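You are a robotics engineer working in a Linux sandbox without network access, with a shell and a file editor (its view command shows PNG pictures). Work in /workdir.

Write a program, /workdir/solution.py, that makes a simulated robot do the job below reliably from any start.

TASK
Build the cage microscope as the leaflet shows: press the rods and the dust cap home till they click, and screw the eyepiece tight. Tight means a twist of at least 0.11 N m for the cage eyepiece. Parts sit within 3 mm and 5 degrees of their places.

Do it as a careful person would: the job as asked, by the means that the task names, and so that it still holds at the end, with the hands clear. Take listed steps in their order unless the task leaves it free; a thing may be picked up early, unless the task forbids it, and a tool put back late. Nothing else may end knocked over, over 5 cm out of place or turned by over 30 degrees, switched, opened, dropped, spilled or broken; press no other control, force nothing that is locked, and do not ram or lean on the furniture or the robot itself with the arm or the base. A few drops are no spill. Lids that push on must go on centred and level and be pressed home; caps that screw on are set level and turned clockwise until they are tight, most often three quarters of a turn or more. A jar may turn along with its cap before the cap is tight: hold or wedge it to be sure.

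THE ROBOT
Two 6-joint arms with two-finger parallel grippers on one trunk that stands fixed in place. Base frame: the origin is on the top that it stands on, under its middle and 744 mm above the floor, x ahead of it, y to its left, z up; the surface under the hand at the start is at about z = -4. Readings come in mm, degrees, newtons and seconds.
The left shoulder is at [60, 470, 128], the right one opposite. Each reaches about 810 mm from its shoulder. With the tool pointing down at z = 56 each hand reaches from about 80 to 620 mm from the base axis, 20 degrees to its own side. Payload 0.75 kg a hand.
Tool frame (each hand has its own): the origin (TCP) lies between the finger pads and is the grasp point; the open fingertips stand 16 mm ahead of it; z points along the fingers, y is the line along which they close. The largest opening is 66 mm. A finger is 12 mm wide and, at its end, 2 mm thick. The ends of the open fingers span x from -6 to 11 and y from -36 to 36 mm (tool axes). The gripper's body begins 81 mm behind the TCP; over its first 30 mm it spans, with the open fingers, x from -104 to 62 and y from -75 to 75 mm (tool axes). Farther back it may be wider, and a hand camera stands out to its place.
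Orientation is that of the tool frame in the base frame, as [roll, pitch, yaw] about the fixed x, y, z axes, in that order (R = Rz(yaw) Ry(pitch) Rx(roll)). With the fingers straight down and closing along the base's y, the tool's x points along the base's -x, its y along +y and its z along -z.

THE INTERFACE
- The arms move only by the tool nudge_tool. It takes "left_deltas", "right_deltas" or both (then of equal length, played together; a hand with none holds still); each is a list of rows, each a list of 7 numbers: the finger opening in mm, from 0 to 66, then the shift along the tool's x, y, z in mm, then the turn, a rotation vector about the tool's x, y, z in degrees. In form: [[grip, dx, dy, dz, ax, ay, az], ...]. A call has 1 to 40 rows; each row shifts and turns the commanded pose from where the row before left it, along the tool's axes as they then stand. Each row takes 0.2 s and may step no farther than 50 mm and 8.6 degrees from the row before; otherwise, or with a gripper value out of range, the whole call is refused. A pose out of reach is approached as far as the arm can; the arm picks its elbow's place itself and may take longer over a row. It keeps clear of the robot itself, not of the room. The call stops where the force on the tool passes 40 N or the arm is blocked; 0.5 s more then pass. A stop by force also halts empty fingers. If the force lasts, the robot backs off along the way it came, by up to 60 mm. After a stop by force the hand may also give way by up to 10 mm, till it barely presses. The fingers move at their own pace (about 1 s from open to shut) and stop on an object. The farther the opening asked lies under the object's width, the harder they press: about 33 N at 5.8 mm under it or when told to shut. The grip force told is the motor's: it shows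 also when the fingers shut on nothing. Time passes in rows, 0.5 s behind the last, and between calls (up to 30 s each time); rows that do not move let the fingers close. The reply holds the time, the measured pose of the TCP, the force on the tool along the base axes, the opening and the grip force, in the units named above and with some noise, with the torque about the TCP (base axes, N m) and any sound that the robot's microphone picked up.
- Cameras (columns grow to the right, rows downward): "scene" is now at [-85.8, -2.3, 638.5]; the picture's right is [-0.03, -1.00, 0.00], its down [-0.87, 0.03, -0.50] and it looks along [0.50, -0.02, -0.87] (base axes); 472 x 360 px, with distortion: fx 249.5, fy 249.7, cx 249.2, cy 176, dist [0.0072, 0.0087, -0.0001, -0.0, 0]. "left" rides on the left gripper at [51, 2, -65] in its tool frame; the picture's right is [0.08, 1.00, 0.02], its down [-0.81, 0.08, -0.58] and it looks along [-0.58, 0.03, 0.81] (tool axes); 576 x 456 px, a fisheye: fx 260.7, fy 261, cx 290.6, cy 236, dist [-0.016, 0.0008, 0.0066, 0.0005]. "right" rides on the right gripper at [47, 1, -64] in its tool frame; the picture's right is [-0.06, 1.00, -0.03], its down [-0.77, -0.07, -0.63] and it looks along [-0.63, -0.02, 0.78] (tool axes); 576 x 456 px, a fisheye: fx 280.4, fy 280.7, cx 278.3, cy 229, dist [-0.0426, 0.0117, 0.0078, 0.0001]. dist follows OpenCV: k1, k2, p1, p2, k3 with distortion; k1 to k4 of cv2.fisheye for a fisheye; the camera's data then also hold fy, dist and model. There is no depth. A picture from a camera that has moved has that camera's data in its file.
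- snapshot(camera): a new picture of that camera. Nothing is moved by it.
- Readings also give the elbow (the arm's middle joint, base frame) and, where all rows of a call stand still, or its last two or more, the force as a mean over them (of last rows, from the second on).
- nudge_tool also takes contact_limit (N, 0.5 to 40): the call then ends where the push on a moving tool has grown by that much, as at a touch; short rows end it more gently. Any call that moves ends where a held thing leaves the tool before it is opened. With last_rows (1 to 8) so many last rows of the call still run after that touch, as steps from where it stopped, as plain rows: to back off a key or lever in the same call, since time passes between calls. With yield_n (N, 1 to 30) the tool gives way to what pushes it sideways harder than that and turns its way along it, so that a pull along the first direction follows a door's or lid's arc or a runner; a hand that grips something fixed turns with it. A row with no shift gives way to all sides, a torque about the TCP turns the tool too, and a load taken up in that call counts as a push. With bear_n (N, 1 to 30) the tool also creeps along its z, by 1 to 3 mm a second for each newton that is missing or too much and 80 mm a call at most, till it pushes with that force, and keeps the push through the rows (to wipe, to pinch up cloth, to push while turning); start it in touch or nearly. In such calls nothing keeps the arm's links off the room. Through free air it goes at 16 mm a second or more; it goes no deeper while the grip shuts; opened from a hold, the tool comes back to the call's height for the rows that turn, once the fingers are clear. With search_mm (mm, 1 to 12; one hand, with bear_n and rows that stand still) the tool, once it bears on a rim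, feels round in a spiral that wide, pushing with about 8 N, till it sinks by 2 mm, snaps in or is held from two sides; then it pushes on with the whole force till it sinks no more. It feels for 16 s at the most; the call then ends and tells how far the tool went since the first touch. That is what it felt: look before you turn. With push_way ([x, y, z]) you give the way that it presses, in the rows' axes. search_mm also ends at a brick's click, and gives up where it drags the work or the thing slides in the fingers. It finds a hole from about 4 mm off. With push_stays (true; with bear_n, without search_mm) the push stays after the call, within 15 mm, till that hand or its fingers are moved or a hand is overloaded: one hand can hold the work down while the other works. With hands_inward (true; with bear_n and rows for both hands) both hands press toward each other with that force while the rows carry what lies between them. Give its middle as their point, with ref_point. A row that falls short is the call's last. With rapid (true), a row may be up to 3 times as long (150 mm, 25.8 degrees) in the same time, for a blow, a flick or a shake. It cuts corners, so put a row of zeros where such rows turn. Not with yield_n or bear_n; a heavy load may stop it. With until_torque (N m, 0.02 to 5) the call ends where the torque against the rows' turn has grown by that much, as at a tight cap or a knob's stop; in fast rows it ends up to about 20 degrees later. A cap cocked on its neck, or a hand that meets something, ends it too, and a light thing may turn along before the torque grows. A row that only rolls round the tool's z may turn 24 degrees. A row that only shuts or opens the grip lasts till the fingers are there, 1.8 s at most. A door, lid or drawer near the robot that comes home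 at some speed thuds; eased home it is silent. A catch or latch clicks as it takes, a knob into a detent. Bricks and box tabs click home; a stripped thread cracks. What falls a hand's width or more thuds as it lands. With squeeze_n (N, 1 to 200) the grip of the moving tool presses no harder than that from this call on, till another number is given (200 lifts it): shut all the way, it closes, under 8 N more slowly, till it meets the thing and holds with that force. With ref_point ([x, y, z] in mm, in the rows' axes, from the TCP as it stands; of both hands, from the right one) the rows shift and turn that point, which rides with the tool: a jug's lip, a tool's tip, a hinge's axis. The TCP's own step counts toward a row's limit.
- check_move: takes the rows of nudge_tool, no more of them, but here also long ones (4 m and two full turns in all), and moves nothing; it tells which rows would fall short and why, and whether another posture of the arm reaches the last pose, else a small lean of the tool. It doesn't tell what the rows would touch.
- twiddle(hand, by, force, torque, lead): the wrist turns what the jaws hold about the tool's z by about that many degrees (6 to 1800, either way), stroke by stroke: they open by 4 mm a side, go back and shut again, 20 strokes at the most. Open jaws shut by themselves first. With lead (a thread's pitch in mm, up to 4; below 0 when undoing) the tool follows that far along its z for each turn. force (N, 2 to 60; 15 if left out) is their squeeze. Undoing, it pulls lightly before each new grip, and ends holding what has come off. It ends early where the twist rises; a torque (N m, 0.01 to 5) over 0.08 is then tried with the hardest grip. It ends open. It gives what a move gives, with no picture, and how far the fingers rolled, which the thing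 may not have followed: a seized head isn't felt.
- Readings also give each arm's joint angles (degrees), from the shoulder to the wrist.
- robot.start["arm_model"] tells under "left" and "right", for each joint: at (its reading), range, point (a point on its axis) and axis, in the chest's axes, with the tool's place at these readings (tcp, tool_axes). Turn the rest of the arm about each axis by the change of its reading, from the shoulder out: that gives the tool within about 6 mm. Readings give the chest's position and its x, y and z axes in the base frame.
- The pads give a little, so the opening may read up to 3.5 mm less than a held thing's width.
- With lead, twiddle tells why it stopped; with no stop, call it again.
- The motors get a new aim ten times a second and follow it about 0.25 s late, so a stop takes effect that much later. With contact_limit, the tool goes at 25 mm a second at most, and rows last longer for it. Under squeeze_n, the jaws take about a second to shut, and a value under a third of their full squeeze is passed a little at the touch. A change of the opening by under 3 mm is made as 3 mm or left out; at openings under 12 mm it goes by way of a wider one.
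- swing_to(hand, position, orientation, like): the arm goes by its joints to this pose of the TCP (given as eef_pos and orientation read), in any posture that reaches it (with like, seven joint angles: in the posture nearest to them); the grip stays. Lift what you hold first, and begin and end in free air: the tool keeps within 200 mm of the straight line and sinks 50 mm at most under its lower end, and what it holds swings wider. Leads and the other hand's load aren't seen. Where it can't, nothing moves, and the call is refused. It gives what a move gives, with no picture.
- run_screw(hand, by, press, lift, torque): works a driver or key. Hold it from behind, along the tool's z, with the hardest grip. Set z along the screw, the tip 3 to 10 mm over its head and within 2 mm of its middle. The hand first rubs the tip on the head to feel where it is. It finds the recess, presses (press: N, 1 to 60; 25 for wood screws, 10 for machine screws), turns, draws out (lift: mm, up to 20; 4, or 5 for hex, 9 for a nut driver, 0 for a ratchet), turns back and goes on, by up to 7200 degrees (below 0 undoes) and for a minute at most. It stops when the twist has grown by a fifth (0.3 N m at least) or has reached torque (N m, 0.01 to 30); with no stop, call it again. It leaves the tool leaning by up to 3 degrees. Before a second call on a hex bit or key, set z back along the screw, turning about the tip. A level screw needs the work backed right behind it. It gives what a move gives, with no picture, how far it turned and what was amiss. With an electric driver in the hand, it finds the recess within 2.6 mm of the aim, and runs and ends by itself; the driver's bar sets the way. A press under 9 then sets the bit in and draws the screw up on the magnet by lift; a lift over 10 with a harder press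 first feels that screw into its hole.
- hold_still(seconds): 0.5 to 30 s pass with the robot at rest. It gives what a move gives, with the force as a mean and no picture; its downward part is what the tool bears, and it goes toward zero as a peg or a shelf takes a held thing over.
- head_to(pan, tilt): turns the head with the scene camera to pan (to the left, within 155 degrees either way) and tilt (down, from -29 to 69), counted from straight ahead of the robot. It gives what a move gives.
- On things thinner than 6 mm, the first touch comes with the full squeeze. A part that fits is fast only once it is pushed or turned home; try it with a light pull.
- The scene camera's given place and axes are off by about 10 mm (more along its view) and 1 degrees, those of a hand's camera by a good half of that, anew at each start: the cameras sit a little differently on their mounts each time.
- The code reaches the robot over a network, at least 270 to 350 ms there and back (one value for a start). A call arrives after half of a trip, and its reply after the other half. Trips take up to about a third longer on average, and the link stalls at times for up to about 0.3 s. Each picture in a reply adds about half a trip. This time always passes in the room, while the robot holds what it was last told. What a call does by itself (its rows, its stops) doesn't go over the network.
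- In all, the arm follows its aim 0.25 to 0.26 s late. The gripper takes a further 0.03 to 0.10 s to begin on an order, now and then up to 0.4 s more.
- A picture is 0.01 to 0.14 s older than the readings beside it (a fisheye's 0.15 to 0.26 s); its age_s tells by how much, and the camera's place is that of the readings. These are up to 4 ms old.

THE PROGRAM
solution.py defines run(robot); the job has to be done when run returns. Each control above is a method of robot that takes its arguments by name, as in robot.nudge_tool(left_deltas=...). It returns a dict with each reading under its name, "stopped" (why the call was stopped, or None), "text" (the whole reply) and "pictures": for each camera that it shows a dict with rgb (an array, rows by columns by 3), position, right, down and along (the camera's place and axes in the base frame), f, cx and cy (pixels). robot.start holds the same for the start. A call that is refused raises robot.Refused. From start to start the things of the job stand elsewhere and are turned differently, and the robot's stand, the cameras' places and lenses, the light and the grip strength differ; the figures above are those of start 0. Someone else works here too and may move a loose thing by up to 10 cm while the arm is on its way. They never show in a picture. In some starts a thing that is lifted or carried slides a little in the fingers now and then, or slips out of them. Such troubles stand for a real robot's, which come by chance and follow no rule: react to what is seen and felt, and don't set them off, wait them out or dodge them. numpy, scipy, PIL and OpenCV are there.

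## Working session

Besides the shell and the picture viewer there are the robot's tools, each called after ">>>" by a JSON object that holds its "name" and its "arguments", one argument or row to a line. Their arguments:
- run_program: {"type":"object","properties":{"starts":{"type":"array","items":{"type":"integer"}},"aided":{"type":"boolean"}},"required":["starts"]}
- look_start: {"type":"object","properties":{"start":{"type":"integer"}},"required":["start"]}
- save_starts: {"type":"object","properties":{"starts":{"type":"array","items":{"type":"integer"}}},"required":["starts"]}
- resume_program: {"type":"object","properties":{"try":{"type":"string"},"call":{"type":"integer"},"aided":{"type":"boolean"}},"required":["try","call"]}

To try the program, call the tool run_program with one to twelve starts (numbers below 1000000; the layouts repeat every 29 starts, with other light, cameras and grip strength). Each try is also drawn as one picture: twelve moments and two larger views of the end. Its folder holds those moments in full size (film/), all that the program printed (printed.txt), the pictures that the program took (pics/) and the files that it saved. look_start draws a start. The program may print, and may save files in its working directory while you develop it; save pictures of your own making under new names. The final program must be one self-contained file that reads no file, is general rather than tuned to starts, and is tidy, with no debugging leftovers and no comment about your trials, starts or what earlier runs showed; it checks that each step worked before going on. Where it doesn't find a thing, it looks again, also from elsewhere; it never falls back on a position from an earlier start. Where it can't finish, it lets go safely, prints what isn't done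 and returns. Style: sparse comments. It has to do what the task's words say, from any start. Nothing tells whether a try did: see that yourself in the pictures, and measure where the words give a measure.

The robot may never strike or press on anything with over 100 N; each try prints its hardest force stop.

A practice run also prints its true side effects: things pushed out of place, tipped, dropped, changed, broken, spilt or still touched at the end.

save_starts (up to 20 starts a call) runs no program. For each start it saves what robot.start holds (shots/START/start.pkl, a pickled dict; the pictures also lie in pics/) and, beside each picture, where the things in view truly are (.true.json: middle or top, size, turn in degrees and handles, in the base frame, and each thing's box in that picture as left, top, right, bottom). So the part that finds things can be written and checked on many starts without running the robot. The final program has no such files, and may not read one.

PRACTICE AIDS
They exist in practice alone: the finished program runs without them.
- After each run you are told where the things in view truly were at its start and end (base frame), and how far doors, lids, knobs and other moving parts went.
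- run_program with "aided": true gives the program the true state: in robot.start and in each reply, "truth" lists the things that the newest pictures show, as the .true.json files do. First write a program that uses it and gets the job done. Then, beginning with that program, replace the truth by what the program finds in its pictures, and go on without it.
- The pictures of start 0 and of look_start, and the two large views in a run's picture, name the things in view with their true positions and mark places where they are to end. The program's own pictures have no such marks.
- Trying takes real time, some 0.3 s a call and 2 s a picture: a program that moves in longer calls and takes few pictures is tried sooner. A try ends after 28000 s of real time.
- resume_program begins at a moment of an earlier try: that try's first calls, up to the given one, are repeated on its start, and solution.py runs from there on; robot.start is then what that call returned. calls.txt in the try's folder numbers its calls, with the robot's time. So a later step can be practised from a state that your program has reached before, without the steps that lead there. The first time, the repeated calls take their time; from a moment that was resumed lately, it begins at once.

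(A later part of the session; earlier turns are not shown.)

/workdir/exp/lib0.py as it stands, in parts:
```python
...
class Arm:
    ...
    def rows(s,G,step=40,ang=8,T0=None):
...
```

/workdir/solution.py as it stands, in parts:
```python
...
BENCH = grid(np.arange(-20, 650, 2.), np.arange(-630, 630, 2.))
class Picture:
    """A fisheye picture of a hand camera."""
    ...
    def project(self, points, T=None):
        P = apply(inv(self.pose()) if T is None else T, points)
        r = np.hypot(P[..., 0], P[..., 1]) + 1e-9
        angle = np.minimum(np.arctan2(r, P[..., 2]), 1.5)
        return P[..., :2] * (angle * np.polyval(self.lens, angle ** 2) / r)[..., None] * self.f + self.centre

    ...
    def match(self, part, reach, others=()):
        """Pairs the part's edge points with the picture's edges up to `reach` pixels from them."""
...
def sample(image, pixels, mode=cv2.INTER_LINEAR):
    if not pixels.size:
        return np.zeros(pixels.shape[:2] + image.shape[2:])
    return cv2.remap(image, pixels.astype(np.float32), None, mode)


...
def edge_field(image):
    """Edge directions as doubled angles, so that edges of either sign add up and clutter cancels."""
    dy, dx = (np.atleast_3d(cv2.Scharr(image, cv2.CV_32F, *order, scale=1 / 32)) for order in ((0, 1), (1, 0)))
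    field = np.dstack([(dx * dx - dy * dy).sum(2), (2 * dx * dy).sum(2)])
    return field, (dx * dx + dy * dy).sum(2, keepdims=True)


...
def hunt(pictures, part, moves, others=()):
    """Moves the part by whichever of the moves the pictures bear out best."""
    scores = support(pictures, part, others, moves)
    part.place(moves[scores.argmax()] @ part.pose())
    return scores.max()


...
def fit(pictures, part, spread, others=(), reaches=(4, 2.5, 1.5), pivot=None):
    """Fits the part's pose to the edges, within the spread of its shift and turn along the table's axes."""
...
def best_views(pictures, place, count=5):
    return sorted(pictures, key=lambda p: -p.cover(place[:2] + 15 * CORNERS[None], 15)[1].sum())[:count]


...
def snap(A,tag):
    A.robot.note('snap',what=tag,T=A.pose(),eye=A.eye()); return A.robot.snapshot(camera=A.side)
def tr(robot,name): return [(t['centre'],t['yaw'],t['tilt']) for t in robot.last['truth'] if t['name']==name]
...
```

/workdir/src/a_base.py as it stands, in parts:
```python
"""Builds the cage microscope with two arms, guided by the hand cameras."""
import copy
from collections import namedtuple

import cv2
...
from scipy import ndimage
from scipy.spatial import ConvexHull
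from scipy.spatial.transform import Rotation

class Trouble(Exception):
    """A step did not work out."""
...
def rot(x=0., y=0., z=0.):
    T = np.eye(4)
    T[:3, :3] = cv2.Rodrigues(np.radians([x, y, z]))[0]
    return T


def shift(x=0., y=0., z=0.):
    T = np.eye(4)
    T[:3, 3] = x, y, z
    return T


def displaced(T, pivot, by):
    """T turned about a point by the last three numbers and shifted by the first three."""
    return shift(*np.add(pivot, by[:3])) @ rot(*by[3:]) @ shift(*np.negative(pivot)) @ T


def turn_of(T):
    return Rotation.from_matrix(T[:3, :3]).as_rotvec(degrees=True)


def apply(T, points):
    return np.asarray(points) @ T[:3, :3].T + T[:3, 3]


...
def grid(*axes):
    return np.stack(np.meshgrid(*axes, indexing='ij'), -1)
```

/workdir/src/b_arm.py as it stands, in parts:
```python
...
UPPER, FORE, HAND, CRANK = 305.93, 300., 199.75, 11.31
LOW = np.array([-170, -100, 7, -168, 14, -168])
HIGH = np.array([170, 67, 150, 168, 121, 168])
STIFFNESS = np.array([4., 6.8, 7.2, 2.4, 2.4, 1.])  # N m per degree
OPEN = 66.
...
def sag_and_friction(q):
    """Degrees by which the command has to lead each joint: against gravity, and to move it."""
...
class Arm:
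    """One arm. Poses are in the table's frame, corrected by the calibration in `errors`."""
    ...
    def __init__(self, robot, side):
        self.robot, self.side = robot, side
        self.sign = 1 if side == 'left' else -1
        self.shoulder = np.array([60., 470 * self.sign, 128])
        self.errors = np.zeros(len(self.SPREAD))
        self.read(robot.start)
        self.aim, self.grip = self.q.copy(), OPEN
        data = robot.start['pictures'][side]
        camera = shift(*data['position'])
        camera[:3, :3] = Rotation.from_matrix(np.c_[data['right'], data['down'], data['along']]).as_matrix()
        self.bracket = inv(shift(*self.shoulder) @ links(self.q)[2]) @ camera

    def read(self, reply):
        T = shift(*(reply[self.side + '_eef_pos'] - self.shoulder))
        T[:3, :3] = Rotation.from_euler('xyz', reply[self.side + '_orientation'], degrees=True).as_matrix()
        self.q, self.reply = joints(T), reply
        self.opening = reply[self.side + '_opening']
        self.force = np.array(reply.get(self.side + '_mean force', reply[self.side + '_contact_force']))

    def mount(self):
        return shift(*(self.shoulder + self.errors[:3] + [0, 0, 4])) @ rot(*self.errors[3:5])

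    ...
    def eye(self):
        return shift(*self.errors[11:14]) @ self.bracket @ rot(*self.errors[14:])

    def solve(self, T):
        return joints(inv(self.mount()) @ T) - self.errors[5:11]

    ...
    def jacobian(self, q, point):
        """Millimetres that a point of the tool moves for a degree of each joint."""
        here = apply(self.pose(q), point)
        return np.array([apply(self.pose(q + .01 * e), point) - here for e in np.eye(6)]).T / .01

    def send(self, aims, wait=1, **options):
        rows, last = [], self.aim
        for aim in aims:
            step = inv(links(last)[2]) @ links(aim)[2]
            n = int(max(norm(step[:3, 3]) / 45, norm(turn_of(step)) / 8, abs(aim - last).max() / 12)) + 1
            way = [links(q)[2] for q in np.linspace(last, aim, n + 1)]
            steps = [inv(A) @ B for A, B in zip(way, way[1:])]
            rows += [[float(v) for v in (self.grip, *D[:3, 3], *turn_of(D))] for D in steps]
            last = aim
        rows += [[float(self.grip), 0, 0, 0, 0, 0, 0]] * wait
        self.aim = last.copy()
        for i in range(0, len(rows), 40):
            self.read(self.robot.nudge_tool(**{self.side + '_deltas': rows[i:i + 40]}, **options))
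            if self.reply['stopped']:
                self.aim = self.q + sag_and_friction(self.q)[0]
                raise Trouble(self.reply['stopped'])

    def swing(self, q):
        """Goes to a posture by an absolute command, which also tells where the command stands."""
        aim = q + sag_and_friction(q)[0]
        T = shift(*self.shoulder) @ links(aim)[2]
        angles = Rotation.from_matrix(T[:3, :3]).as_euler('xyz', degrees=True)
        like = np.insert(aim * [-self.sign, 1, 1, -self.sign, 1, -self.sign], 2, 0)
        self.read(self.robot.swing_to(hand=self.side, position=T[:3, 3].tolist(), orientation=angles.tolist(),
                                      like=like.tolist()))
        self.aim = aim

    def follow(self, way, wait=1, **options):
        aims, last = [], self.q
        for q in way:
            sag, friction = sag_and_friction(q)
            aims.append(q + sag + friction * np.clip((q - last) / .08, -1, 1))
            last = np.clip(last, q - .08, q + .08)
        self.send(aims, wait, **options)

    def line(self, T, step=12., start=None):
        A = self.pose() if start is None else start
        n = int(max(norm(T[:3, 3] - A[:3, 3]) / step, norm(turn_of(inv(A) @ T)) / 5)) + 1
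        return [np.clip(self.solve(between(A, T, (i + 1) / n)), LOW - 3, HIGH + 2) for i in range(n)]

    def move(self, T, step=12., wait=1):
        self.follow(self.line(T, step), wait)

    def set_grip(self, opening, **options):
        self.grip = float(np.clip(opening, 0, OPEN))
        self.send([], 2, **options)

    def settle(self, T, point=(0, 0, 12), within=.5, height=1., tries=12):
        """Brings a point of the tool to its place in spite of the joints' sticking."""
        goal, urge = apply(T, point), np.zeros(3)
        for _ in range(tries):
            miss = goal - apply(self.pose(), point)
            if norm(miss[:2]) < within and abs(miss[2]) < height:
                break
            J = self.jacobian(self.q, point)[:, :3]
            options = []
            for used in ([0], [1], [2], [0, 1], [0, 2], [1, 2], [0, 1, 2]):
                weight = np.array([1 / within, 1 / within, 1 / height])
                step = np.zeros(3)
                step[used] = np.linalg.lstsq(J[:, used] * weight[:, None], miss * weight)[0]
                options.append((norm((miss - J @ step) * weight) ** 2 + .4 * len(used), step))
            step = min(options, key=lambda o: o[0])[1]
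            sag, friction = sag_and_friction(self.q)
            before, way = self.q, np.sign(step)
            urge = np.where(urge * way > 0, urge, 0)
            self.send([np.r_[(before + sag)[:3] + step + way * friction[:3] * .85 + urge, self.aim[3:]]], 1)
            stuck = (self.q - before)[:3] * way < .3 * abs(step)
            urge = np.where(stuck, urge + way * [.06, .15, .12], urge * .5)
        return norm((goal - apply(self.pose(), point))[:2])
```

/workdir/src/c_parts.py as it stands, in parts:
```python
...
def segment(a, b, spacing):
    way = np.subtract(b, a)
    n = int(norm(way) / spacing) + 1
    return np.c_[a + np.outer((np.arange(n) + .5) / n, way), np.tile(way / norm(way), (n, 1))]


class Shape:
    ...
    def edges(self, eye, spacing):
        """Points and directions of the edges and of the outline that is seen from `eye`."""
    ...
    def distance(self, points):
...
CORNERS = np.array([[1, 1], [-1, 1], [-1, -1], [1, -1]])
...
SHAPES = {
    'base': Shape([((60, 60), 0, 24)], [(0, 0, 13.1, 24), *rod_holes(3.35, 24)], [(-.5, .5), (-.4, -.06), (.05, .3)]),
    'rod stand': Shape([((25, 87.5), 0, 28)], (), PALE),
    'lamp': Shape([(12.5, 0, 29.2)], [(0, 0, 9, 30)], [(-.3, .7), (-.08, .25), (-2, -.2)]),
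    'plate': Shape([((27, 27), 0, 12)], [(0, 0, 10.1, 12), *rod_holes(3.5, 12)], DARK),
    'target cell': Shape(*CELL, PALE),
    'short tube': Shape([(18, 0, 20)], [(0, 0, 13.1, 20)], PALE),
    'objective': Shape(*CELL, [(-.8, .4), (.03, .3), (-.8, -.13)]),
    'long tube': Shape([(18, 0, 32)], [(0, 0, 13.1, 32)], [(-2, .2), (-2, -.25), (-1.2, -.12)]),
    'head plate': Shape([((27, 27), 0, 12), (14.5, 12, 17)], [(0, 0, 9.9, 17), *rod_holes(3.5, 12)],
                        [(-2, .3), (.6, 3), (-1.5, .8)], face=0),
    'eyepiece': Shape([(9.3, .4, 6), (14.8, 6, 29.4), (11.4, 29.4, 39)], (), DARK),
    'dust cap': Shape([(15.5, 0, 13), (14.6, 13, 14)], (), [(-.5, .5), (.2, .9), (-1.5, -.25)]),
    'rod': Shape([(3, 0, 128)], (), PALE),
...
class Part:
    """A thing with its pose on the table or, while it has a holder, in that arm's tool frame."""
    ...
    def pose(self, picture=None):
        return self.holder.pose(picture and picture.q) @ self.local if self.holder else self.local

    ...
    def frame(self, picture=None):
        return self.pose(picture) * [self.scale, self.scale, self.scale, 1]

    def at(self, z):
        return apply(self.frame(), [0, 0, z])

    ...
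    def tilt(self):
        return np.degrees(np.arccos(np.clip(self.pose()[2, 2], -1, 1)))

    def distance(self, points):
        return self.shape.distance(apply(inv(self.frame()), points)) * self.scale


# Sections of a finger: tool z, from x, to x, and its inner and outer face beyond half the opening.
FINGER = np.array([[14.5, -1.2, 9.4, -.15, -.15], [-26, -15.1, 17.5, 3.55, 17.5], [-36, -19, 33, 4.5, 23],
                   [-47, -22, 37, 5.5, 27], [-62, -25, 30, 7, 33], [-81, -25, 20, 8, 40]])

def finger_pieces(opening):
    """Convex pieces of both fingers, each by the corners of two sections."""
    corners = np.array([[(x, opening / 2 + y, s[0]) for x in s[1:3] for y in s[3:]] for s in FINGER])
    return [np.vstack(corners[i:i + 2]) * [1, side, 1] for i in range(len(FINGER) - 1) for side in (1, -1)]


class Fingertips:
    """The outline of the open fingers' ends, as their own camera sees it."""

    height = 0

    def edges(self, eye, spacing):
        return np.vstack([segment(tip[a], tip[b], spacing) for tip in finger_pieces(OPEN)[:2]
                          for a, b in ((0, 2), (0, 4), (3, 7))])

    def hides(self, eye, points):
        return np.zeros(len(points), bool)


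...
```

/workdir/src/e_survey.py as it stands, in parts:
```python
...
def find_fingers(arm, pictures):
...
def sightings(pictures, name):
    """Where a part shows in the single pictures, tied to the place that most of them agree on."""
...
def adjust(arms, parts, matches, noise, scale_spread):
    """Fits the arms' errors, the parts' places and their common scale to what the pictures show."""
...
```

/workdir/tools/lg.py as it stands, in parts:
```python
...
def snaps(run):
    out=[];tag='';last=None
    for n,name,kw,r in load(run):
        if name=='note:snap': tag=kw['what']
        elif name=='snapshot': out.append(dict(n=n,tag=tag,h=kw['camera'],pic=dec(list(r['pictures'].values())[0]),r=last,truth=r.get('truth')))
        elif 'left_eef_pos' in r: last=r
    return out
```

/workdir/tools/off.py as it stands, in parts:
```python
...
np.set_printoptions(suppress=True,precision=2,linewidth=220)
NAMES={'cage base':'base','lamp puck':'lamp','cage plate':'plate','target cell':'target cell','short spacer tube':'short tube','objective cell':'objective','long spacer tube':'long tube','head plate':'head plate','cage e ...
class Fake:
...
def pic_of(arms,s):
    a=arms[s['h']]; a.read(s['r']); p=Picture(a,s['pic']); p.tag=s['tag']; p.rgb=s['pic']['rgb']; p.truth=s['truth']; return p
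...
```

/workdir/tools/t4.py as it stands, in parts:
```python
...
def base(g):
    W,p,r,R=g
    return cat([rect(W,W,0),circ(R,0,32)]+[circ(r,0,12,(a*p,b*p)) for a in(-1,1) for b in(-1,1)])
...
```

View /workdir/v/a.png

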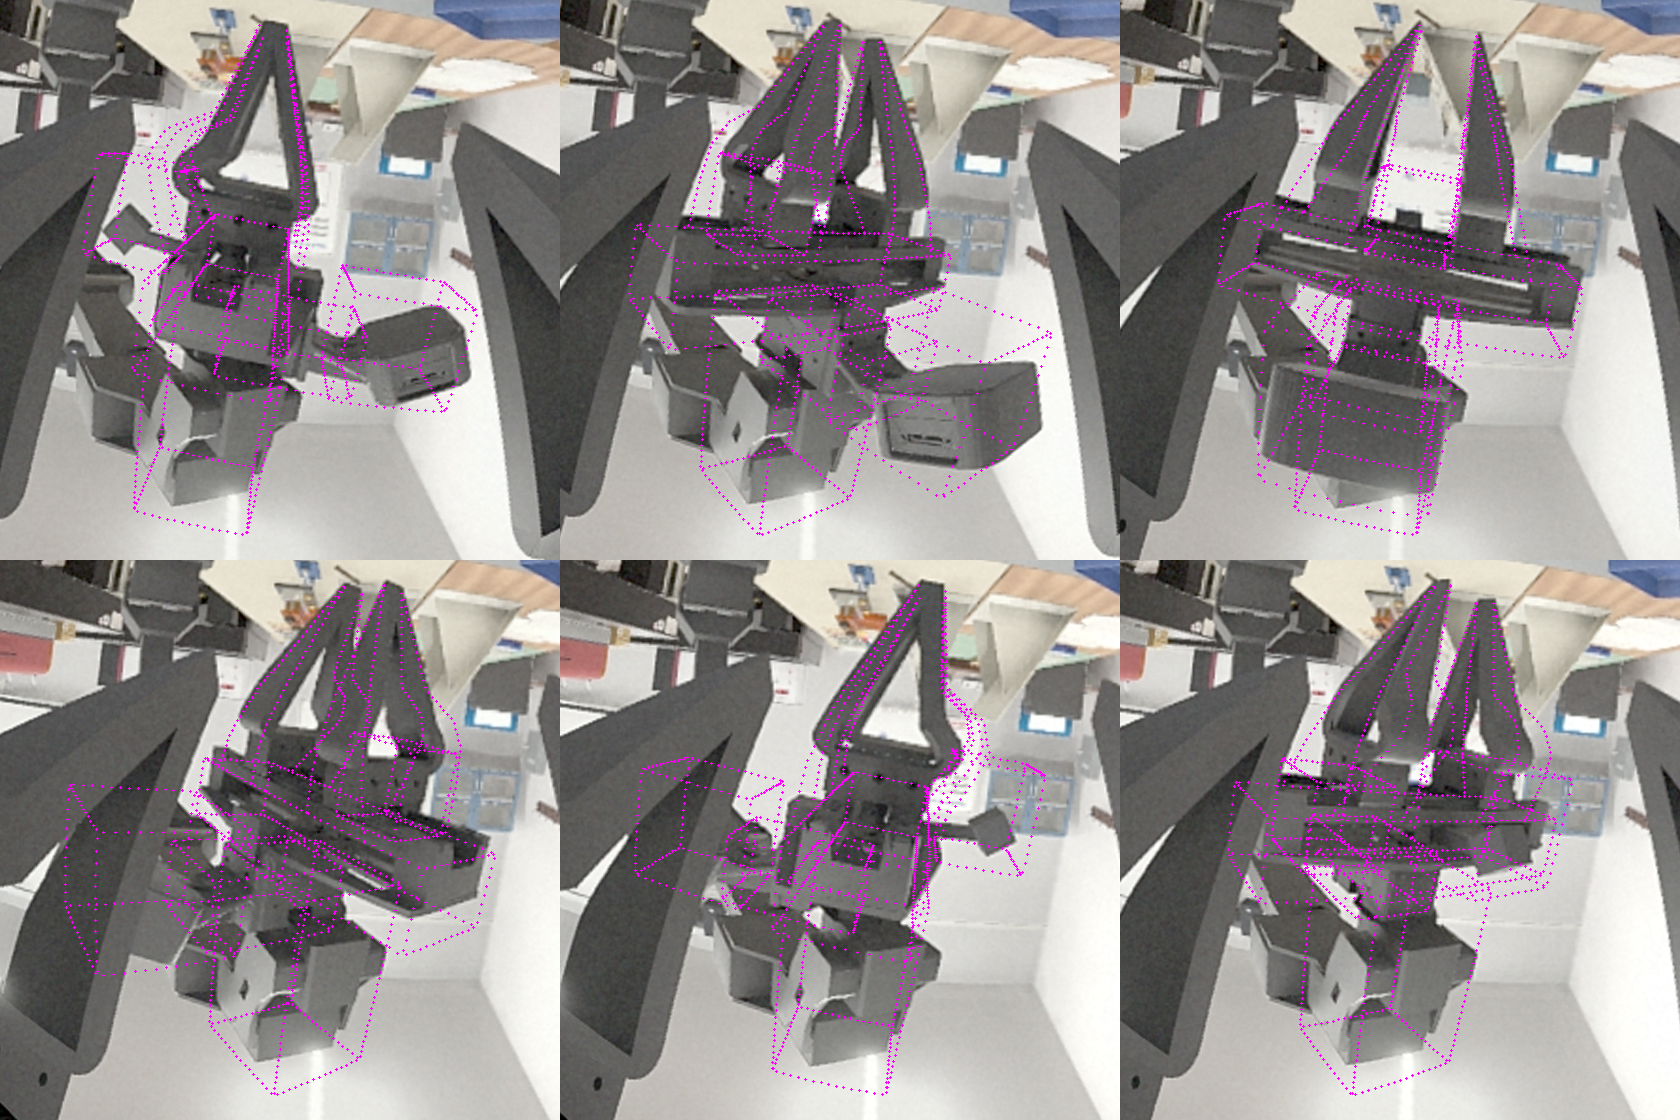

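View /workdir/v/b.png

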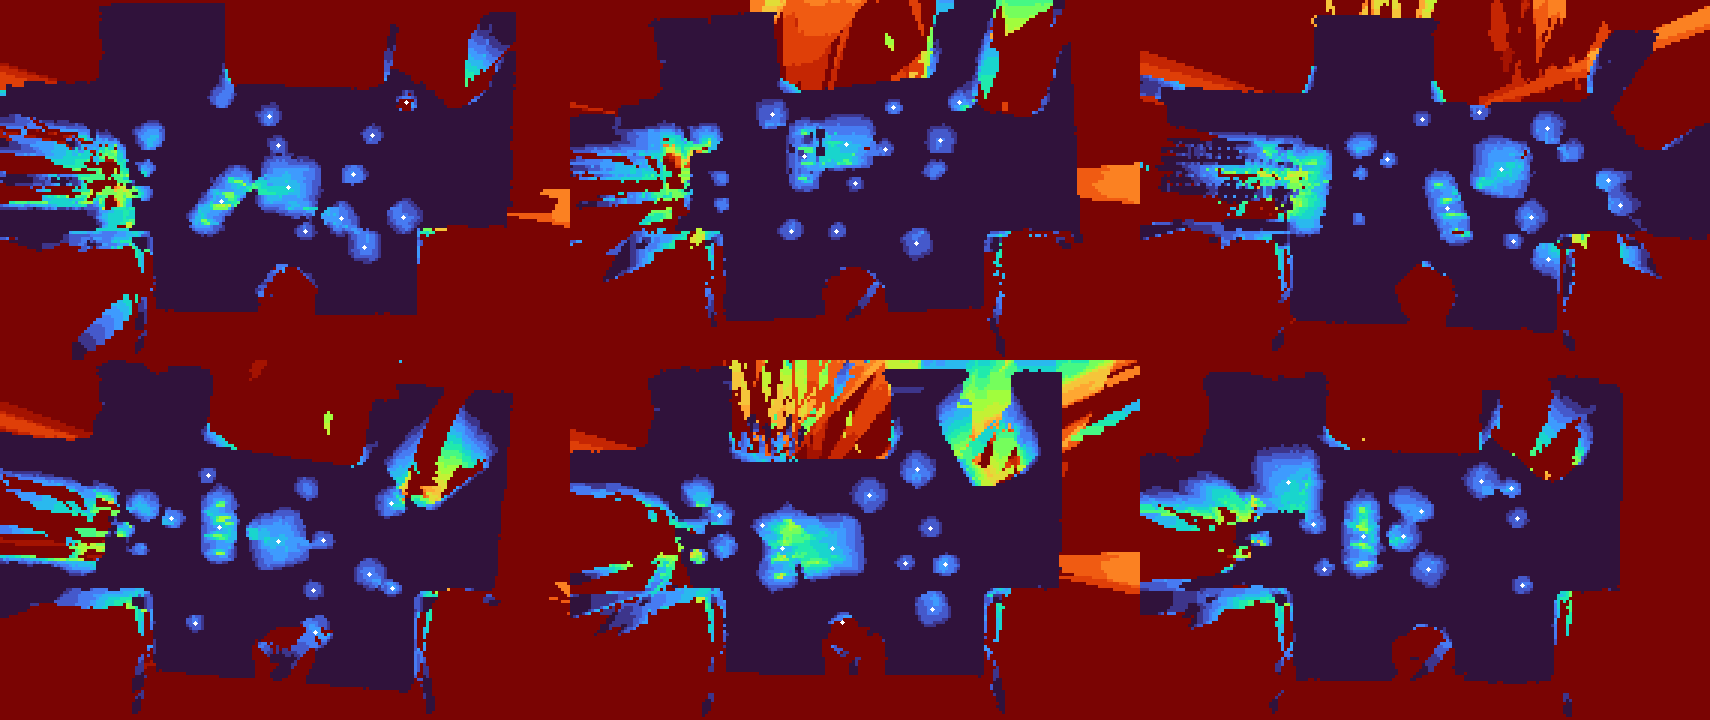

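```bash
cd /workdir && python3 - <<'EOF'
s=open('src/c_parts.py').read()
a=s.index("FINGER = "); b=s.index("def finger_pieces")
s=s[:a]+'''FINGER = np.array([[14.5, -1.2, 9.4, -.15, -.15], [-26, -15.1, 17.5, 3.55, 17.5], [-40, -21, 23, 4.8, 24],
                   [-48, -24, 31, 5.5, 27], [-60, -28, 32, 6.5, 31], [-81, -22, 18, 8, 31]])
HOUSING = [((-32, 25), (-73, 73), (-114, -81)), ((-104, -50), (-24, 24), (-135, -97)),
           ((25, 60), (-14, 14), (-88, -62)), ((-35, 28), (-32, 32), (-230, -114))]
PAD = np.array([3.5, 0, 11])


'''+s[b:]
s=s.replace('''class Fingertips:''','''@functools.cache
def gripper(opening):
    """Points on the gripper's surface."""
    points = [segment(piece[i], piece[i + 4], 3)[:, :3] for piece in finger_pieces(opening) for i in range(4)]
    points += [piece[:4] + [0, 0, 1] for piece in finger_pieces(opening)[:2]]
    for box in HOUSING:
        block = grid(*[np.linspace(a, b, int((b - a) / 9) + 2) for a, b in box]).reshape(-1, 3)
        points.append(block[(block[:, :, None] == box).any((1, 2))])
    return np.vstack(points)


def tool_at(point, turn, lean):
    """The tool's pose with its pads at the point, the fingers leaning from straight down toward `turn`."""
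    return shift(*point) @ rot(z=turn) @ rot(y=180 - lean) @ shift(*-PAD)


class Fingertips:''')
open('src/c_parts.py','w').write(s)
s=open('src/a_base.py').read().replace('import copy\n','import copy\nimport functools\n').replace('from scipy.spatial import ConvexHull\n','')
open('src/a_base.py','w').write(s)
s=open('src/b_arm.py').read()
s=s.replace('''        self.aim, self.grip = self.q.copy(), OPEN
''','''        self.aim, self.aim_known, self.grip, self.other = self.q.copy(), False, OPEN, None
''')
s=s.replace('''            self.read(self.robot.nudge_tool(**{self.side + '_deltas': rows[i:i + 40]}, **options))
            if self.reply['stopped']:
                self.aim = self.q + sag_and_friction(self.q)[0]
                raise Trouble(self.reply['stopped'])
''','''            self.read(self.robot.nudge_tool(**{self.side + '_deltas': rows[i:i + 40]}, **options))
            if self.reply['stopped']:
                for arm in (self, self.other):
                    arm.read(self.reply)
                    arm.aim, arm.aim_known = arm.q.copy(), False
                raise Trouble(self.reply['stopped'])
''')
s=s.replace('''        self.aim = aim

''','''        self.aim, self.aim_known = aim, True

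''')
s=s.replace('''    def settle(self''','''    def snapshot(self):
        return Picture(self, self.robot.snapshot(camera=self.side)['pictures'][self.side])

    def settle(self''')
open('src/b_arm.py','w').write(s)
s=open('src/e_survey.py').read()
s+='''

def identify(pictures, names, known=(), places=BENCH):
    """Finds the named parts, the clearest first and never two in one place."""
    options, wanted, found = [], list(names), []
    for name in set(names):
        options += (lying if name == 'eyepiece' else standing)(pictures, name, places, 4)
    for score, part in sorted(options, key=lambda option: -option[0]):
        apart = all(other.distance(part.middle()[None])[0] > 3 for other in [*known, *found])
        if part.name in wanted and score > .15 and apart:
            wanted.remove(part.name)
            found.append(part)
    return found


def calibrate(arms, pictures, names):
    """Finds the arms' errors together with the parts that serve as landmarks."""
    tips = [find_fingers(arm, [p for p in pictures if p.arm is arm]) for arm in arms]
    seen = [m for name in ('base', 'lamp', 'dust cap', 'head plate', 'long tube') for m in sightings(pictures, name)]
    for noise in (25, 12, 6, 3, 1.5):
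        adjust(arms, list(dict.fromkeys(m.part for m in seen)), seen + tips, noise, 0)
    for reaches in ((5, 3), (2.5, 1.5)):
        parts = identify(pictures, names)
        for reach in reaches:
            matches = [picture.match(part, reach, parts) for picture in pictures for part in parts]
            adjust(arms, parts, [m for m in matches if len(m.points) > 4] + tips, reach / 3, .05)
    return parts


def fit_rod(pictures, rod, others, most=5):
    foot, tilts = rod.at(11), np.arange(-most, most + .1, .5)
    hunt(pictures, rod, np.array([displaced(np.eye(4), foot, [0, 0, 0, a, b, 0]) for a in tilts for b in tilts]), others)
    return fit(pictures, rod, [.4, .4, .5, 1, 1, 0], others, (2, 1.5), foot)


ROOM = grid(np.arange(-160, 800, 8.), np.arange(-760, 760, 8.), np.arange(0, 400, 8.))


def free_room(pictures, parts):
    """Distances from whatever is neither a known part nor air through which the bare table was seen."""
    votes = 0
    for picture in pictures:
        smooth = edge_field(cv2.GaussianBlur(picture.image, (0, 0), 1))[1][..., 0] < 3.5 ** 2
        plain = cv2.inRange(picture.tint, (-.5, -.05, -.05), (.25, .05, .05)) * smooth * picture.clear / 255
        plain = cv2.morphologyEx(plain, cv2.MORPH_OPEN, np.ones((9, 9)))
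        votes = votes + np.array([sample(plain, picture.project(sheet)) for sheet in ROOM])
    solid, floor = np.minimum.accumulate(votes < 1.5, 2), ROOM[:, :, 1].reshape(-1, 3)
    solid[np.min([part.distance(floor) for part in parts], 0).reshape(solid.shape[:2]) < 28] = False
    return 8 * ndimage.distance_transform_edt(~ndimage.minimum_filter(solid, (3, 3, 1))).astype(np.float32) - 4
'''
open('src/e_survey.py','w').write(s)
EOF
cat > src/f_plan.py <<'EOF'
# ---------------------------------------------------------------- planning

# How high over a part's bottom the fingers end, and the leans of the tool in order of preference.
GRIPS = {
    'lamp': (14, (0, 15, 30, 45)),
    'rod': (112, (0, 12, 24, 36)),
    'plate': (3, (0, 15, 30, 42)),
    'target cell': (8, (42, 48, 36)),
    'short tube': (6, (50, 55, 45)),
    'objective': (8, (36, 42, 30, 48)),
    'long tube': (20, (30, 15, 45, 0)),
    'head plate': (3, (0, 15, 30, 42)),
    'eyepiece': (14, (0,)),
    'dust cap': (4, (0, 15, 30, 45)),
}
Plan = namedtuple('Plan', 'cost arm grasp start goal')


def grasp_of(name, lean, lies=False):
    """The tool's pose in the part's frame."""
    if lies:
        return tool_at([0, 0, max(SHAPES[name].height / 2 - 2, SHAPES[name].height - 25)], 0, lean)
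    T = tool_at([0, 0, 0], 0, lean)
    return shift(z=GRIPS[name][0] * Part.scale - apply(T, gripper(OPEN))[:, 2].min()) @ T


def jaws(part, spare):
    return min(OPEN, round(part.shape.width * Part.scale + spare))


class Bench:
    """The arms, what is known of the things on the table, and moves that keep clear of them."""

    def __init__(self, robot):
        self.robot, self.arms = robot, [Arm(robot, 'left'), Arm(robot, 'right')]
        self.arms[0].other, self.arms[1].other = self.arms[::-1]
        self.parts, self.room = [], np.full(ROOM.shape[:3], 99.)

    def gaps(self, points, ignored=()):
        """The least distances of the points from the known parts, from the table and from anything else."""
        low, high = points.min(0), points.max(0)
        near = [part for part in self.parts if part not in ignored and part.holder not in self.arms and
                norm(part.middle() - np.clip(part.middle(), low, high)) < part.shape.radius + part.shape.height / 2 + 30]
        unknown = ndimage.map_coordinates(self.room, (points - ROOM[0, 0, 0]).T / 8, order=1, mode='nearest')
        return np.array([part.distance(points).min() for part in near] + [low[2]]), unknown.min()

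    def risk(self, arm, T, opening, ignored=()):
        if not arm.reaches(T, 2) or not arm.reaches(shift(z=30) @ T):
            return np.inf
        known, unknown = self.gaps(apply(T, gripper(opening)), ignored)
        q = arm.solve(T)
        strain = np.exp(-np.minimum(q - LOW, HIGH - q) / [5, 5, 15, 5, 10, 5]).sum() + (abs(q[3]) / 150) ** 2
        return np.inf if known.min() < 1 else 4 * np.exp(-known / 5).sum() + 8 * np.exp(-unknown / 10) + 2 * strain

    def best_turn(self, arm, part, T, grasp, spare, rise=0):
        """Of the part's equivalent poses at T, the one that suits this grasp best."""
        step = 180 if abs(T[2, 2]) < .5 else part.shape.period or 15
        poses = [T @ rot(z=turn) for turn in range(0, 360, step)]
        return min(((self.risk(arm, U @ grasp, jaws(part, spare), [part]), U) for U in poses
                    if arm.reaches(shift(z=rise) @ U @ grasp)), key=lambda option: option[0], default=(np.inf, T))

    def plans(self, part, start, goal, leans, rise=0):
        for arm in self.arms:
            for rank, lean in enumerate(leans):
                grasp = grasp_of(part.name, lean, abs(start[2, 2]) < .5)
                taking, first = self.best_turn(arm, part, start, grasp, 16)
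                if taking < np.inf:
                    setting, last = self.best_turn(arm, part, goal, grasp, 5, rise)
                    yield Plan(taking + setting + .3 * rank, arm, grasp, first, last)

    def plan(self, *arguments):
        return min(self.plans(*arguments), key=lambda plan: plan.cost, default=Plan(np.inf, *[None] * 4))

    def open_places(self, part):
        """Places on the table with room around them, the roomiest and most central first."""
        places = grid(np.arange(120, 520, 10.), np.arange(-400, 400, 10.), [8.]).reshape(-1, 3)
        room = ndimage.map_coordinates(self.room, (places - ROOM[0, 0, 0]).T / 8, order=1)
        room = np.min([room] + [other.distance(places) for other in self.parts if other is not part], 0)
        worth = np.where(room > part.shape.radius + 12, np.minimum(room, 70) - .15 * abs(places[:, 1]), -np.inf)
        while worth.max() > -np.inf:
            place = places[worth.argmax()]
            worth[norm(places - place, axis=1) < 45] = -np.inf
            yield shift(*place[:2])

    def load(self, arm):
        """Points on the gripper and on what it holds."""
        held = [apply(part.local, Part.scale * part.shape.edges(np.ones(3), 6)[:, :3])
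                for part in self.parts if part.holder is arm]
        return np.vstack([gripper(round(max(arm.opening, arm.grip))), *held])

    def travel(self, arm, T):
        """Rises, crosses and sinks to a pose, by the lowest way that keeps well clear of everything."""
        load, ways = self.load(arm), []

        def raised(U, floor):
            U = shift(z=max(0, floor - apply(U, load)[:, 2].min())) @ U
            wrist = apply(U, [0, 0, -HAND]) - arm.mount()[:3, 3]
            beyond = 1 - np.sqrt(max((UPPER + FORE - 2) ** 2 - wrist[2] ** 2, 0)) / norm(wrist[:2])
            return shift(*-max(beyond, 0) * wrist[:2]) @ U

        for floor, detour in [(0, 0), (70, 0), (120, 0), (175, 0), (220, 0), (200, 1), (250, 1)]:
            first, last = raised(arm.pose(), floor), raised(T, floor)
            middle = [raised(tool_at([300, 220 * arm.sign, 0], -45 * arm.sign, 10), floor)] * detour
            stops = [np.clip(arm.solve(U), LOW, HIGH) for U in (first, *middle, last)]
            across = [q for a, b in zip(stops, stops[1:])
                      for q in np.linspace(a, b, int((abs(b - a) / [3, 3, 4, 8, 8, 8]).max()) + 2)[1:]]
            legs = [arm.line(first, 20), across, arm.line(T, 20, last)]
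            gaps = [self.gaps(apply(arm.pose(q), load)) for leg in legs for q in leg]
            risk = sum(np.exp(-known.min() / 7) + .3 * np.exp(-unknown / 10) for known, unknown in gaps)
            ways.append((risk + .0002 * floor + .05 * detour, legs))
        for leg in min(ways, key=lambda way: way[0])[1]:
            if abs(leg[-1] - arm.q).max() > .3:
                arm.follow(leg)
            if not arm.aim_known and self.gaps(apply(arm.pose(), load))[0].min() > 20:
                arm.swing(arm.q)

    def park(self, arm):
        T = tool_at([330, 470 * arm.sign, 260], 0, 0)
        if norm((T - arm.pose())[:3, 3]) > 40:
            self.travel(arm, T)
EOF
cat > src/g_job.py <<'EOF'
# ---------------------------------------------------------------- the job

# Where the right hand surveys the table from: pads' x, y, z, turn and lean. The left one mirrors it.
VIEWS = [(330, -470, 260, 0, 0), (430, -300, 250, 20, 10), (420, -100, 240, 60, 25), (290, -130, 260, 0, 0),
         (330, -150, 230, -80, 22), (170, -210, 250, 160, 0), (200, -200, 230, -10, 35), (250, -380, 230, 90, 35),
         (420, -330, 240, 140, 35)]

# The leaflet's order: each part, its seat over the base's bottom, and the height at which it begins to engage.
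Step = namedtuple('Step', 'name seat entry')
STEPS = [Step('lamp', (0, 0, 14), 24), *[Step('rod', (x, y, 9), 24) for x, y in 20 * CORNERS],
         Step('plate', (0, 0, 44), 137), Step('target cell', (0, 0, 50), 56), Step('short tube', (0, 0, 56), 68),
         Step('plate', (0, 0, 76), 137), Step('objective', (0, 0, 82), 88), Step('long tube', (0, 0, 88), 100),
         Step('head plate', (0, 0, 120), 137), Step('eyepiece', (0, 0, 131), 137), Step('dust cap', (0, 0, 160), 170)]


class Job(Bench):
    def survey(self):
        pictures = []
        for arm in self.arms:
            self.park(arm.other)
            arm.grip = OPEN
            for x, y, z, turn, lean in VIEWS:
                self.travel(arm, tool_at([x, -y * arm.sign, z], -turn * arm.sign, lean))
                pictures.append(arm.snapshot())
        return pictures

    def begin(self):
        for arm in self.arms:
            arm.swing(arm.solve(tool_at([330, 470 * arm.sign, 260], 0, 0)))
        pictures = self.survey()
        self.parts = calibrate(self.arms, pictures, ['base', 'rod stand'] + [s.name for s in STEPS if s.name != 'rod'])
        self.room = free_room(pictures, self.parts)
        self.base, stand = self.named('base')[0], self.named('rod stand')[0]
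        for y in (-67.5, -22.5, 22.5, 67.5):
            rod = Part('rod', shift(0, y * Part.scale, 5 * Part.scale), stand)
            fit_rod(best_views(pictures, rod.middle(), 8), rod, self.parts)
            self.parts.append(rod)

    def named(self, name):
        return [part for part in self.parts if part.name == name]

    def seat(self, step):
        return self.base.pose() @ shift(*Part.scale * np.array(step.seat))

    def rise(self, step):
        top = max(part.at(part.shape.height)[2] for part in self.parts if self.base in (part, part.holder))
        return (step.entry * Part.scale + 25 if step.name == 'rod' else top + 15) - self.seat(step)[2, 3]

    def take(self, part, plan):
        arm = plan.arm
        self.park(arm.other)
        part.place(plan.start)
        arm.grip = OPEN
        self.travel(arm, part.pose() @ plan.grasp @ shift(z=-60))
        picture = arm.snapshot()
        if part.name == 'rod':
            score = fit([picture], part, [.5, .5, .5, .7, .7, 0], self.parts, pivot=part.at(11))
        else:
            score = fit([picture], part, [1.5, 1.5, .4, 0, 0, 2], self.parts)
        T = part.pose() @ plan.grasp
        arm.grip = jaws(part, 16)
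        arm.move(shift(z=3) @ T @ shift(z=-12))
        arm.move(shift(z=1) @ T, 3)
        arm.settle(T, PAD, .8)
        part.holder, part.local = arm, inv(arm.pose()) @ part.pose()
        arm.set_grip(0)
        part.local[1, 3] -= apply(part.local @ plan.grasp, PAD)[1]
        arm.move(shift(z=35) @ T, 6)

    def let_go(self, arm, part, holder=None, rise=40):
        T = part.pose()
        arm.set_grip(jaws(part, 5))
        part.holder = holder
        part.place(T)
        arm.move(shift(z=rise) @ arm.pose(), 8)

    def in_hand(self, arm, part, picture):
        return fit([picture], part, [1, 1, 1, 1.5, 1.5, 1.5], self.parts, (8, 5, 3, 1.5), apply(arm.pose(), PAD))

    def set_down(self, part, plan):
        arm = plan.arm
        self.travel(arm, shift(z=20) @ plan.goal @ inv(part.local))
        self.in_hand(arm, part, arm.snapshot())
        arm.move(shift(z=-1.5) @ plan.goal @ inv(part.local), 3)
        self.let_go(arm, part)

    def fetch(self, step):
        while True:
            loose = [part for part in self.named(step.name) if part.holder is not self.base]
            onward = self.seat(step), GRIPS[step.name][1], self.rise(step)
            part, plan = min(((p, self.plan(p, p.pose(), *onward)) for p in loose), key=lambda o: o[1].cost)
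            if plan.cost < np.inf:
                self.take(part, plan)
                return part, plan
            options = []
            for place in self.open_places(part):
                first = self.plan(part, part.pose(), place, (-40, -48, 45) if part.tilt() > 45 else (0, 15, 30, 45))
                if first.cost < np.inf and (cost := self.plan(part, place, *onward).cost) < np.inf:
                    options.append((first.cost + cost, first))
                    if len(options) == 4:
                        break
            plan = min(options, key=lambda option: option[0])[1]
            self.take(part, plan)
            self.set_down(part, plan)
EOF
cat > exp/dev.py <<'EOF'
import pickle, time, traceback, os, sys, base64, zlib
np.set_printoptions(suppress=True,precision=2,linewidth=200)
LONG={'base':'cage base','lamp':'lamp puck','plate':'cage plate','target cell':'target cell','short tube':'short spacer tube','objective':'objective cell','long tube':'long spacer tube','head plate':'head plate','eyepiece':'cage eyepiece','dust cap':'dust cap','rod stand':'rod stand','rod':'cage rod'}
class Log:
    def __init__(s, robot):
        global LOG; LOG=s
        s.r=robot; s.start=robot.start; s.Refused=robot.Refused; s.n=0; s.last=robot.start; s.t0=time.time()
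        s.f=open('log.pkl','wb'); s.txt=open('dev.txt','w'); s.dump('start',{},robot.start)
    def dump(s,name,kw,rep):
        rep=dict(rep)
        rep['pictures']={c:{**p,'rgb':cv2.imencode('.png',p['rgb'])[1]} for c,p in rep.get('pictures',{}).items()}
        pickle.dump((s.n,name,kw,rep),s.f); s.f.flush()
    def note(s,tag,**kw): pickle.dump((s.n,'note:'+tag,kw,{}),s.f); s.f.flush()
    def __getattr__(s,name):
        def call(**kw):
            rep=getattr(s.r,name)(**kw); s.n+=1; s.last=rep; s.dump(name,kw,rep)
            odd={k:v for k,v in rep.items() if v and not k.startswith(('left','right','chest','head','time','text','pictures','truth','stops so'))} if 0 else {k:v for k,v in rep.items() if not k.startswith(('left','right','chest','head','time','text','pictures','truth','stops so')) and v is not None}
            if odd: say('   !',name,odd)
            return rep
        return call
def say(*a): print(f'[{LOG.n}]',*[round(float(v),2) if isinstance(v,(float,np.floating)) else v for v in a],file=LOG.txt,flush=True)
def state(job):
    idx=lambda h: None if h is None else h.side if h in job.arms else job.parts.index(h)
    return dict(scale=Part.scale,parts=[(p.name,p.local.copy(),idx(p.holder)) for p in job.parts],arms=[{k:copy.deepcopy(v) for k,v in vars(a).items() if k not in('robot','other','reply')} for a in job.arms])
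def restore(job,st,robot):
    Part.scale=st['scale']; job.robot=robot; job.arms=[Arm.__new__(Arm),Arm.__new__(Arm)]
    for a,o,d in zip(job.arms,job.arms[::-1],st['arms']): vars(a).update(copy.deepcopy(d),robot=robot,other=o)
    job.parts=[Part(n,T.copy()) for n,T,_ in st['parts']]
    for p,(_,_,h) in zip(job.parts,st['parts']): p.holder=None if h is None else job.arms[h=='right'] if isinstance(h,str) else job.parts[h]
    if job.named('base'): job.base=job.named('base')[0]
    if 'room' in st: job.room=st['room'].astype(np.float32)
def mark(job,tag):
    LOG.note('mark',what=tag,state={**state(job),'room':np.clip(job.room,-4,120).astype(np.int8)}); say('==== mark',tag,'real',round(time.time()-LOG.t0))
def true_of(part):
    c=[t for t in LOG.last.get('truth',[]) if t['name']==LONG[part.name]]
    if not c: return None
    t=min(c,key=lambda t:norm(t['centre']-part.middle())); return t['centre'],t['yaw'],t['tilt']
def wrapm(cls,name):
    def deco(f):
        old=getattr(cls,name) if isinstance(cls,type) else globals()[name]
        new=lambda *a,**k: f(old,*a,**k)
        setattr(cls,name,new) if isinstance(cls,type) else globals().__setitem__(name,new)
    return deco
JOB=None
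@wrapm(Arm,'snapshot')
def _(old,arm):
    LOG.note('snap',what=sys._getframe(2).f_code.co_name,state=state(JOB)); p=old(arm); p.n=LOG.n; return p
@wrapm(None,'fit')
def _(old,pictures,part,*a,**k):
    T=part.pose(); r=old(pictures,part,*a,**k)
    if len(pictures)==1 and part in JOB.parts:
        LOG.note('fit',pic=pictures[0].n,part=JOB.parts.index(part),state=state(JOB))
        say('fit',part.name,'held' if part.holder in JOB.arms else '',r,(part.pose()-T)[:3,3],turn_of(part.pose()@inv(T)))
    return r
@wrapm(Arm,'settle')
def _(old,arm,*a,**k):
    n=LOG.n; r=old(arm,*a,**k); say('settle',r,LOG.n-n); return r
@wrapm(Job,'take')
def _(old,job,part,plan):
    say('take',part.name,plan.arm.side,'cost',plan.cost,'lean',round(np.degrees(np.arctan2(plan.grasp[0,2],-plan.grasp[2,2]))),plan.arm.solve(plan.start@plan.grasp).round(),plan.arm.solve(plan.goal@plan.grasp).round(),'to',plan.goal[:3,3].round())
    r=old(job,part,plan); say('opening',plan.arm.opening,'width',part.shape.width*Part.scale); return r
def dev_job(robot):
    global JOB
    robot=Log(robot)
    if 'RESUME' in globals():
        n,st=pickle.loads(zlib.decompress(base64.b64decode(RESUME))); JOB=Job.__new__(Job); restore(JOB,st,robot); robot.n=n
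    else: JOB=Job(robot)
    return JOB
EOF
cat > tools/build.py <<'EOF'
import sys,glob,pickle,zlib,base64
def text(extra=()):
    return ''.join(open(f).read().rstrip('\n')+'\n\n\n' for f in sorted(glob.glob('/workdir/src/*.py'))+['/workdir/exp/%s.py'%e for e in extra]).rstrip('\n')+'\n'
if __name__=='__main__':
    t=text([a for a in sys.argv[1:] if '@' not in a])
    for a in sys.argv[1:]:
        if '@' in a:
            from lg import load
            run,tag=a.split('@'); n,st=[(n,kw['state']) for n,name,kw,r in load(run) if name=='note:mark' and str(kw['what'])==tag][0]
            t+='RESUME=%r\nFROM=%r\n'%(base64.b64encode(zlib.compress(pickle.dumps((n,st)))),tag); print('resume at call',n)
    open('/workdir/solution.py','w').write(t)
EOF
cat > exp/e8.py <<'EOF'
def insert(job,step,part,plan):
    arm=plan.arm; s=Part.scale; rel=inv(job.base.pose())@plan.goal
    goal=lambda dz: shift(z=dz)@job.base.pose()@rel@inv(part.local)
    off=lambda: (part.pose()-job.base.pose()@rel)[:3,3]
    entry=(step.entry-step.seat[2])*s
    job.travel(arm,goal(job.rise(step)))
    for dz in (entry+5,entry+3):
        p=arm.snapshot(); fit([p],job.base,[1.5,1.5,.5,0,0,1],job.parts); job.in_hand(arm,part,p); arm.move(goal(dz),4)
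    arm.settle(goal(entry+1.5),part.local[:3,3],.5); say('hover',off(),turn_of(arm.pose()@inv(goal(0))),true_of(part))
    arm.move(goal(entry-4),.8); say('down',off(),arm.force,true_of(part))
    if off()[2]>entry-2:
        way=arm.pose()[:3,:3].T@[0,0,-1]
        r=job.robot.nudge_tool(**{arm.side+'_deltas':[[0,0,0,0,0,0,0]]*3},bear_n=8,search_mm=3,push_way=way.tolist()); arm.read(r); arm.aim=arm.q+sag_and_friction(arm.q)[0]; arm.aim_known=False
        say('search',off(),arm.force,true_of(part),r['text'][:300])
    arm.move(goal(-1.5),2); say('seat',off(),arm.force,true_of(part))
    if step.name in('rod','dust cap'):
        aim=arm.aim.copy(); J=arm.jacobian(arm.q,PAD)
        for F in (5,10,15,20,25,30):
            arm.send(np.linspace(arm.aim,aim+J.T@[0,0,-F]*.0573/STIFFNESS,4)[1:]); say('press',F,off(),arm.force,true_of(part))
            if 'click' in arm.reply['text']: break
        arm.send([arm.q+sag_and_friction(arm.q)[0]])
    job.let_go(arm,part,job.base,max(40,job.rise(step)-10)); say('done',true_of(part),true_of(job.base))
    p=arm.snapshot(); fit([p],part,[1,1,2,1,1,1],job.parts); say('rel',part.local[:3,3]/s,part.tilt())
def run(robot):
    job=dev_job(robot)
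    if 'FROM' not in globals(): job.begin()
    try:
        for i,step in list(enumerate(STEPS))[int(globals().get('FROM',0)):5]:
            mark(job,i); insert(job,step,*job.fetch(step))
        mark(job,i+1)
    except Exception: say(traceback.format_exc())
EOF
python3 tools/build.py dev e8; cat > tools/f10.py <<'EOF'
from off import *
st=int(sys.argv[1]); run=f'runs/011_start{st}'; job=Job(Fake(load(run)[0][3])); arms={a.side:a for a in job.arms}
P=[pic_of(arms,s) for s in snaps(run) if s['h']!='scene']
job.survey=lambda:P; Arm.swing=lambda *a:0; t=time.time(); job.begin(); print(time.time()-t,Part.scale,[p.name for p in job.parts])
def take(part,plan): print('  ',part.name,plan.arm.side,round(plan.cost,1),round(np.degrees(np.arctan2(plan.grasp[0,2],-plan.grasp[2,2]))),plan.arm.solve(plan.start@plan.grasp).round(),plan.arm.solve(plan.goal@plan.grasp).round(),plan.goal[:3,3].round(),[(k.min().round(1).item(),u.round().item()) for k,u in (job.gaps(apply(T@plan.grasp,gripper(jaws(part,sp))),[part]) for T,sp in((plan.start,16),(plan.goal,5)))],round(time.time()-t))
job.take=take; job.set_down=lambda part,plan: part.place(plan.goal)
for step in STEPS:
    t=time.time()
    try: part,plan=job.fetch(step)
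    except ValueError: print('no plan',step.name); part=[p for p in job.named(step.name) if p.holder is not job.base][0]
    part.holder=job.base; part.place(job.seat(step))
EOF
python3 tools/f10.py 0
```

```text
49.737229347229004 1.0324183745761428 ['dust cap', 'base', 'long tube', 'rod stand', 'short tube', 'objective', 'plate', 'lamp', 'head plate', 'plate', 'target cell', 'eyepiece', 'rod', 'rod', 'rod', 'rod']
   lamp right 3.5 30 [ 26.  24. 102. -34.  46.  83.] [ 72.  34.  79. -29.  70.  99.] [297. -15.  14.] [(14.5, 28.0), (4.1, 76.0)] 0
   rod left 0.2 0 [-56.  16.  87.   4.  77. -13.] [ -66.   31.   62.    4.   87. -128.] [281.  10.   9.] [(36.0, 170.0), (100.1, 135.0)] 1
   rod left 0.4 0 [-57.   8.  98.   3.  74. -14.] [ -68.   41.   45.    3.   94. -130.] [273. -31.   9.] [(35.9, 184.0), (25.5, 122.0)] 1
   rod left 0.6 12 [-55.   5. 103.  -5.  81. 140.] [-64.  38.  52.  -1.  80.  25.] [313. -39.   9.] [(30.7, 149.0), (22.4, 162.0)] 1
   rod left 0.5 0 [-62.  -8. 118.   3.  70.  -4.] [ -62.   38.   50.    4.   92. -139.] [321.   2.   9.] [(90.6, 120.0), (26.0, 170.0)] 0
   plate right 6.2 42 [  47.   15.  126.   38.   74. -148.] [ 77.  34.  80. -41.  74. 107.] [297. -15.  45.] [(3.1, 81.0), (8.6, 39.0)] 0
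   target cell right 10.8 48 [ 87.  14. 131. -94.  33. 132.] [  44.   29.   91.   59.   65. -107.] [297. -15.  52.] [(8.3, 22.0), (2.1, 140.0)] 0
no plan short tube
   plate right 7.6 42 [ 74.   7. 140. -34.  68. 150.] [ 76.  32.  78. -40.  77. 104.] [297. -15.  78.] [(3.1, 24.0), (8.6, 39.0)] 0
   objective left 9.3 48 [-39.  48.  68. -49.  68. 106.] [-49.  43.  60. -44.  88. 106.] [297. -15.  85.] [(8.3, 55.0), (2.1, 103.0)] 0
   long tube right 4.2 0 [ 45.  16. 107.   4.  60.   1.] [ 60.  32.  62.   4.  88. 119.] [297. -15.  91.] [(20.6, 149.0), (5.8, 150.0)] 0
   head plate right 4.2 0 [ 62.  12. 117.   4.  53.  31.] [  61.   32.   59.    4.   91. -106.] [297. -15. 124.] [(3.1, 112.0), (12.5, 111.0)] 0
no plan eyepiece
   dust cap right 3.6 0 [  31.   25.   96.    4.   62. -118.] [ 60.  33.  51.   4. 100. 119.] [297. -15. 165.] [(4.1, 77.0), (5.2, 150.0)] 0
```

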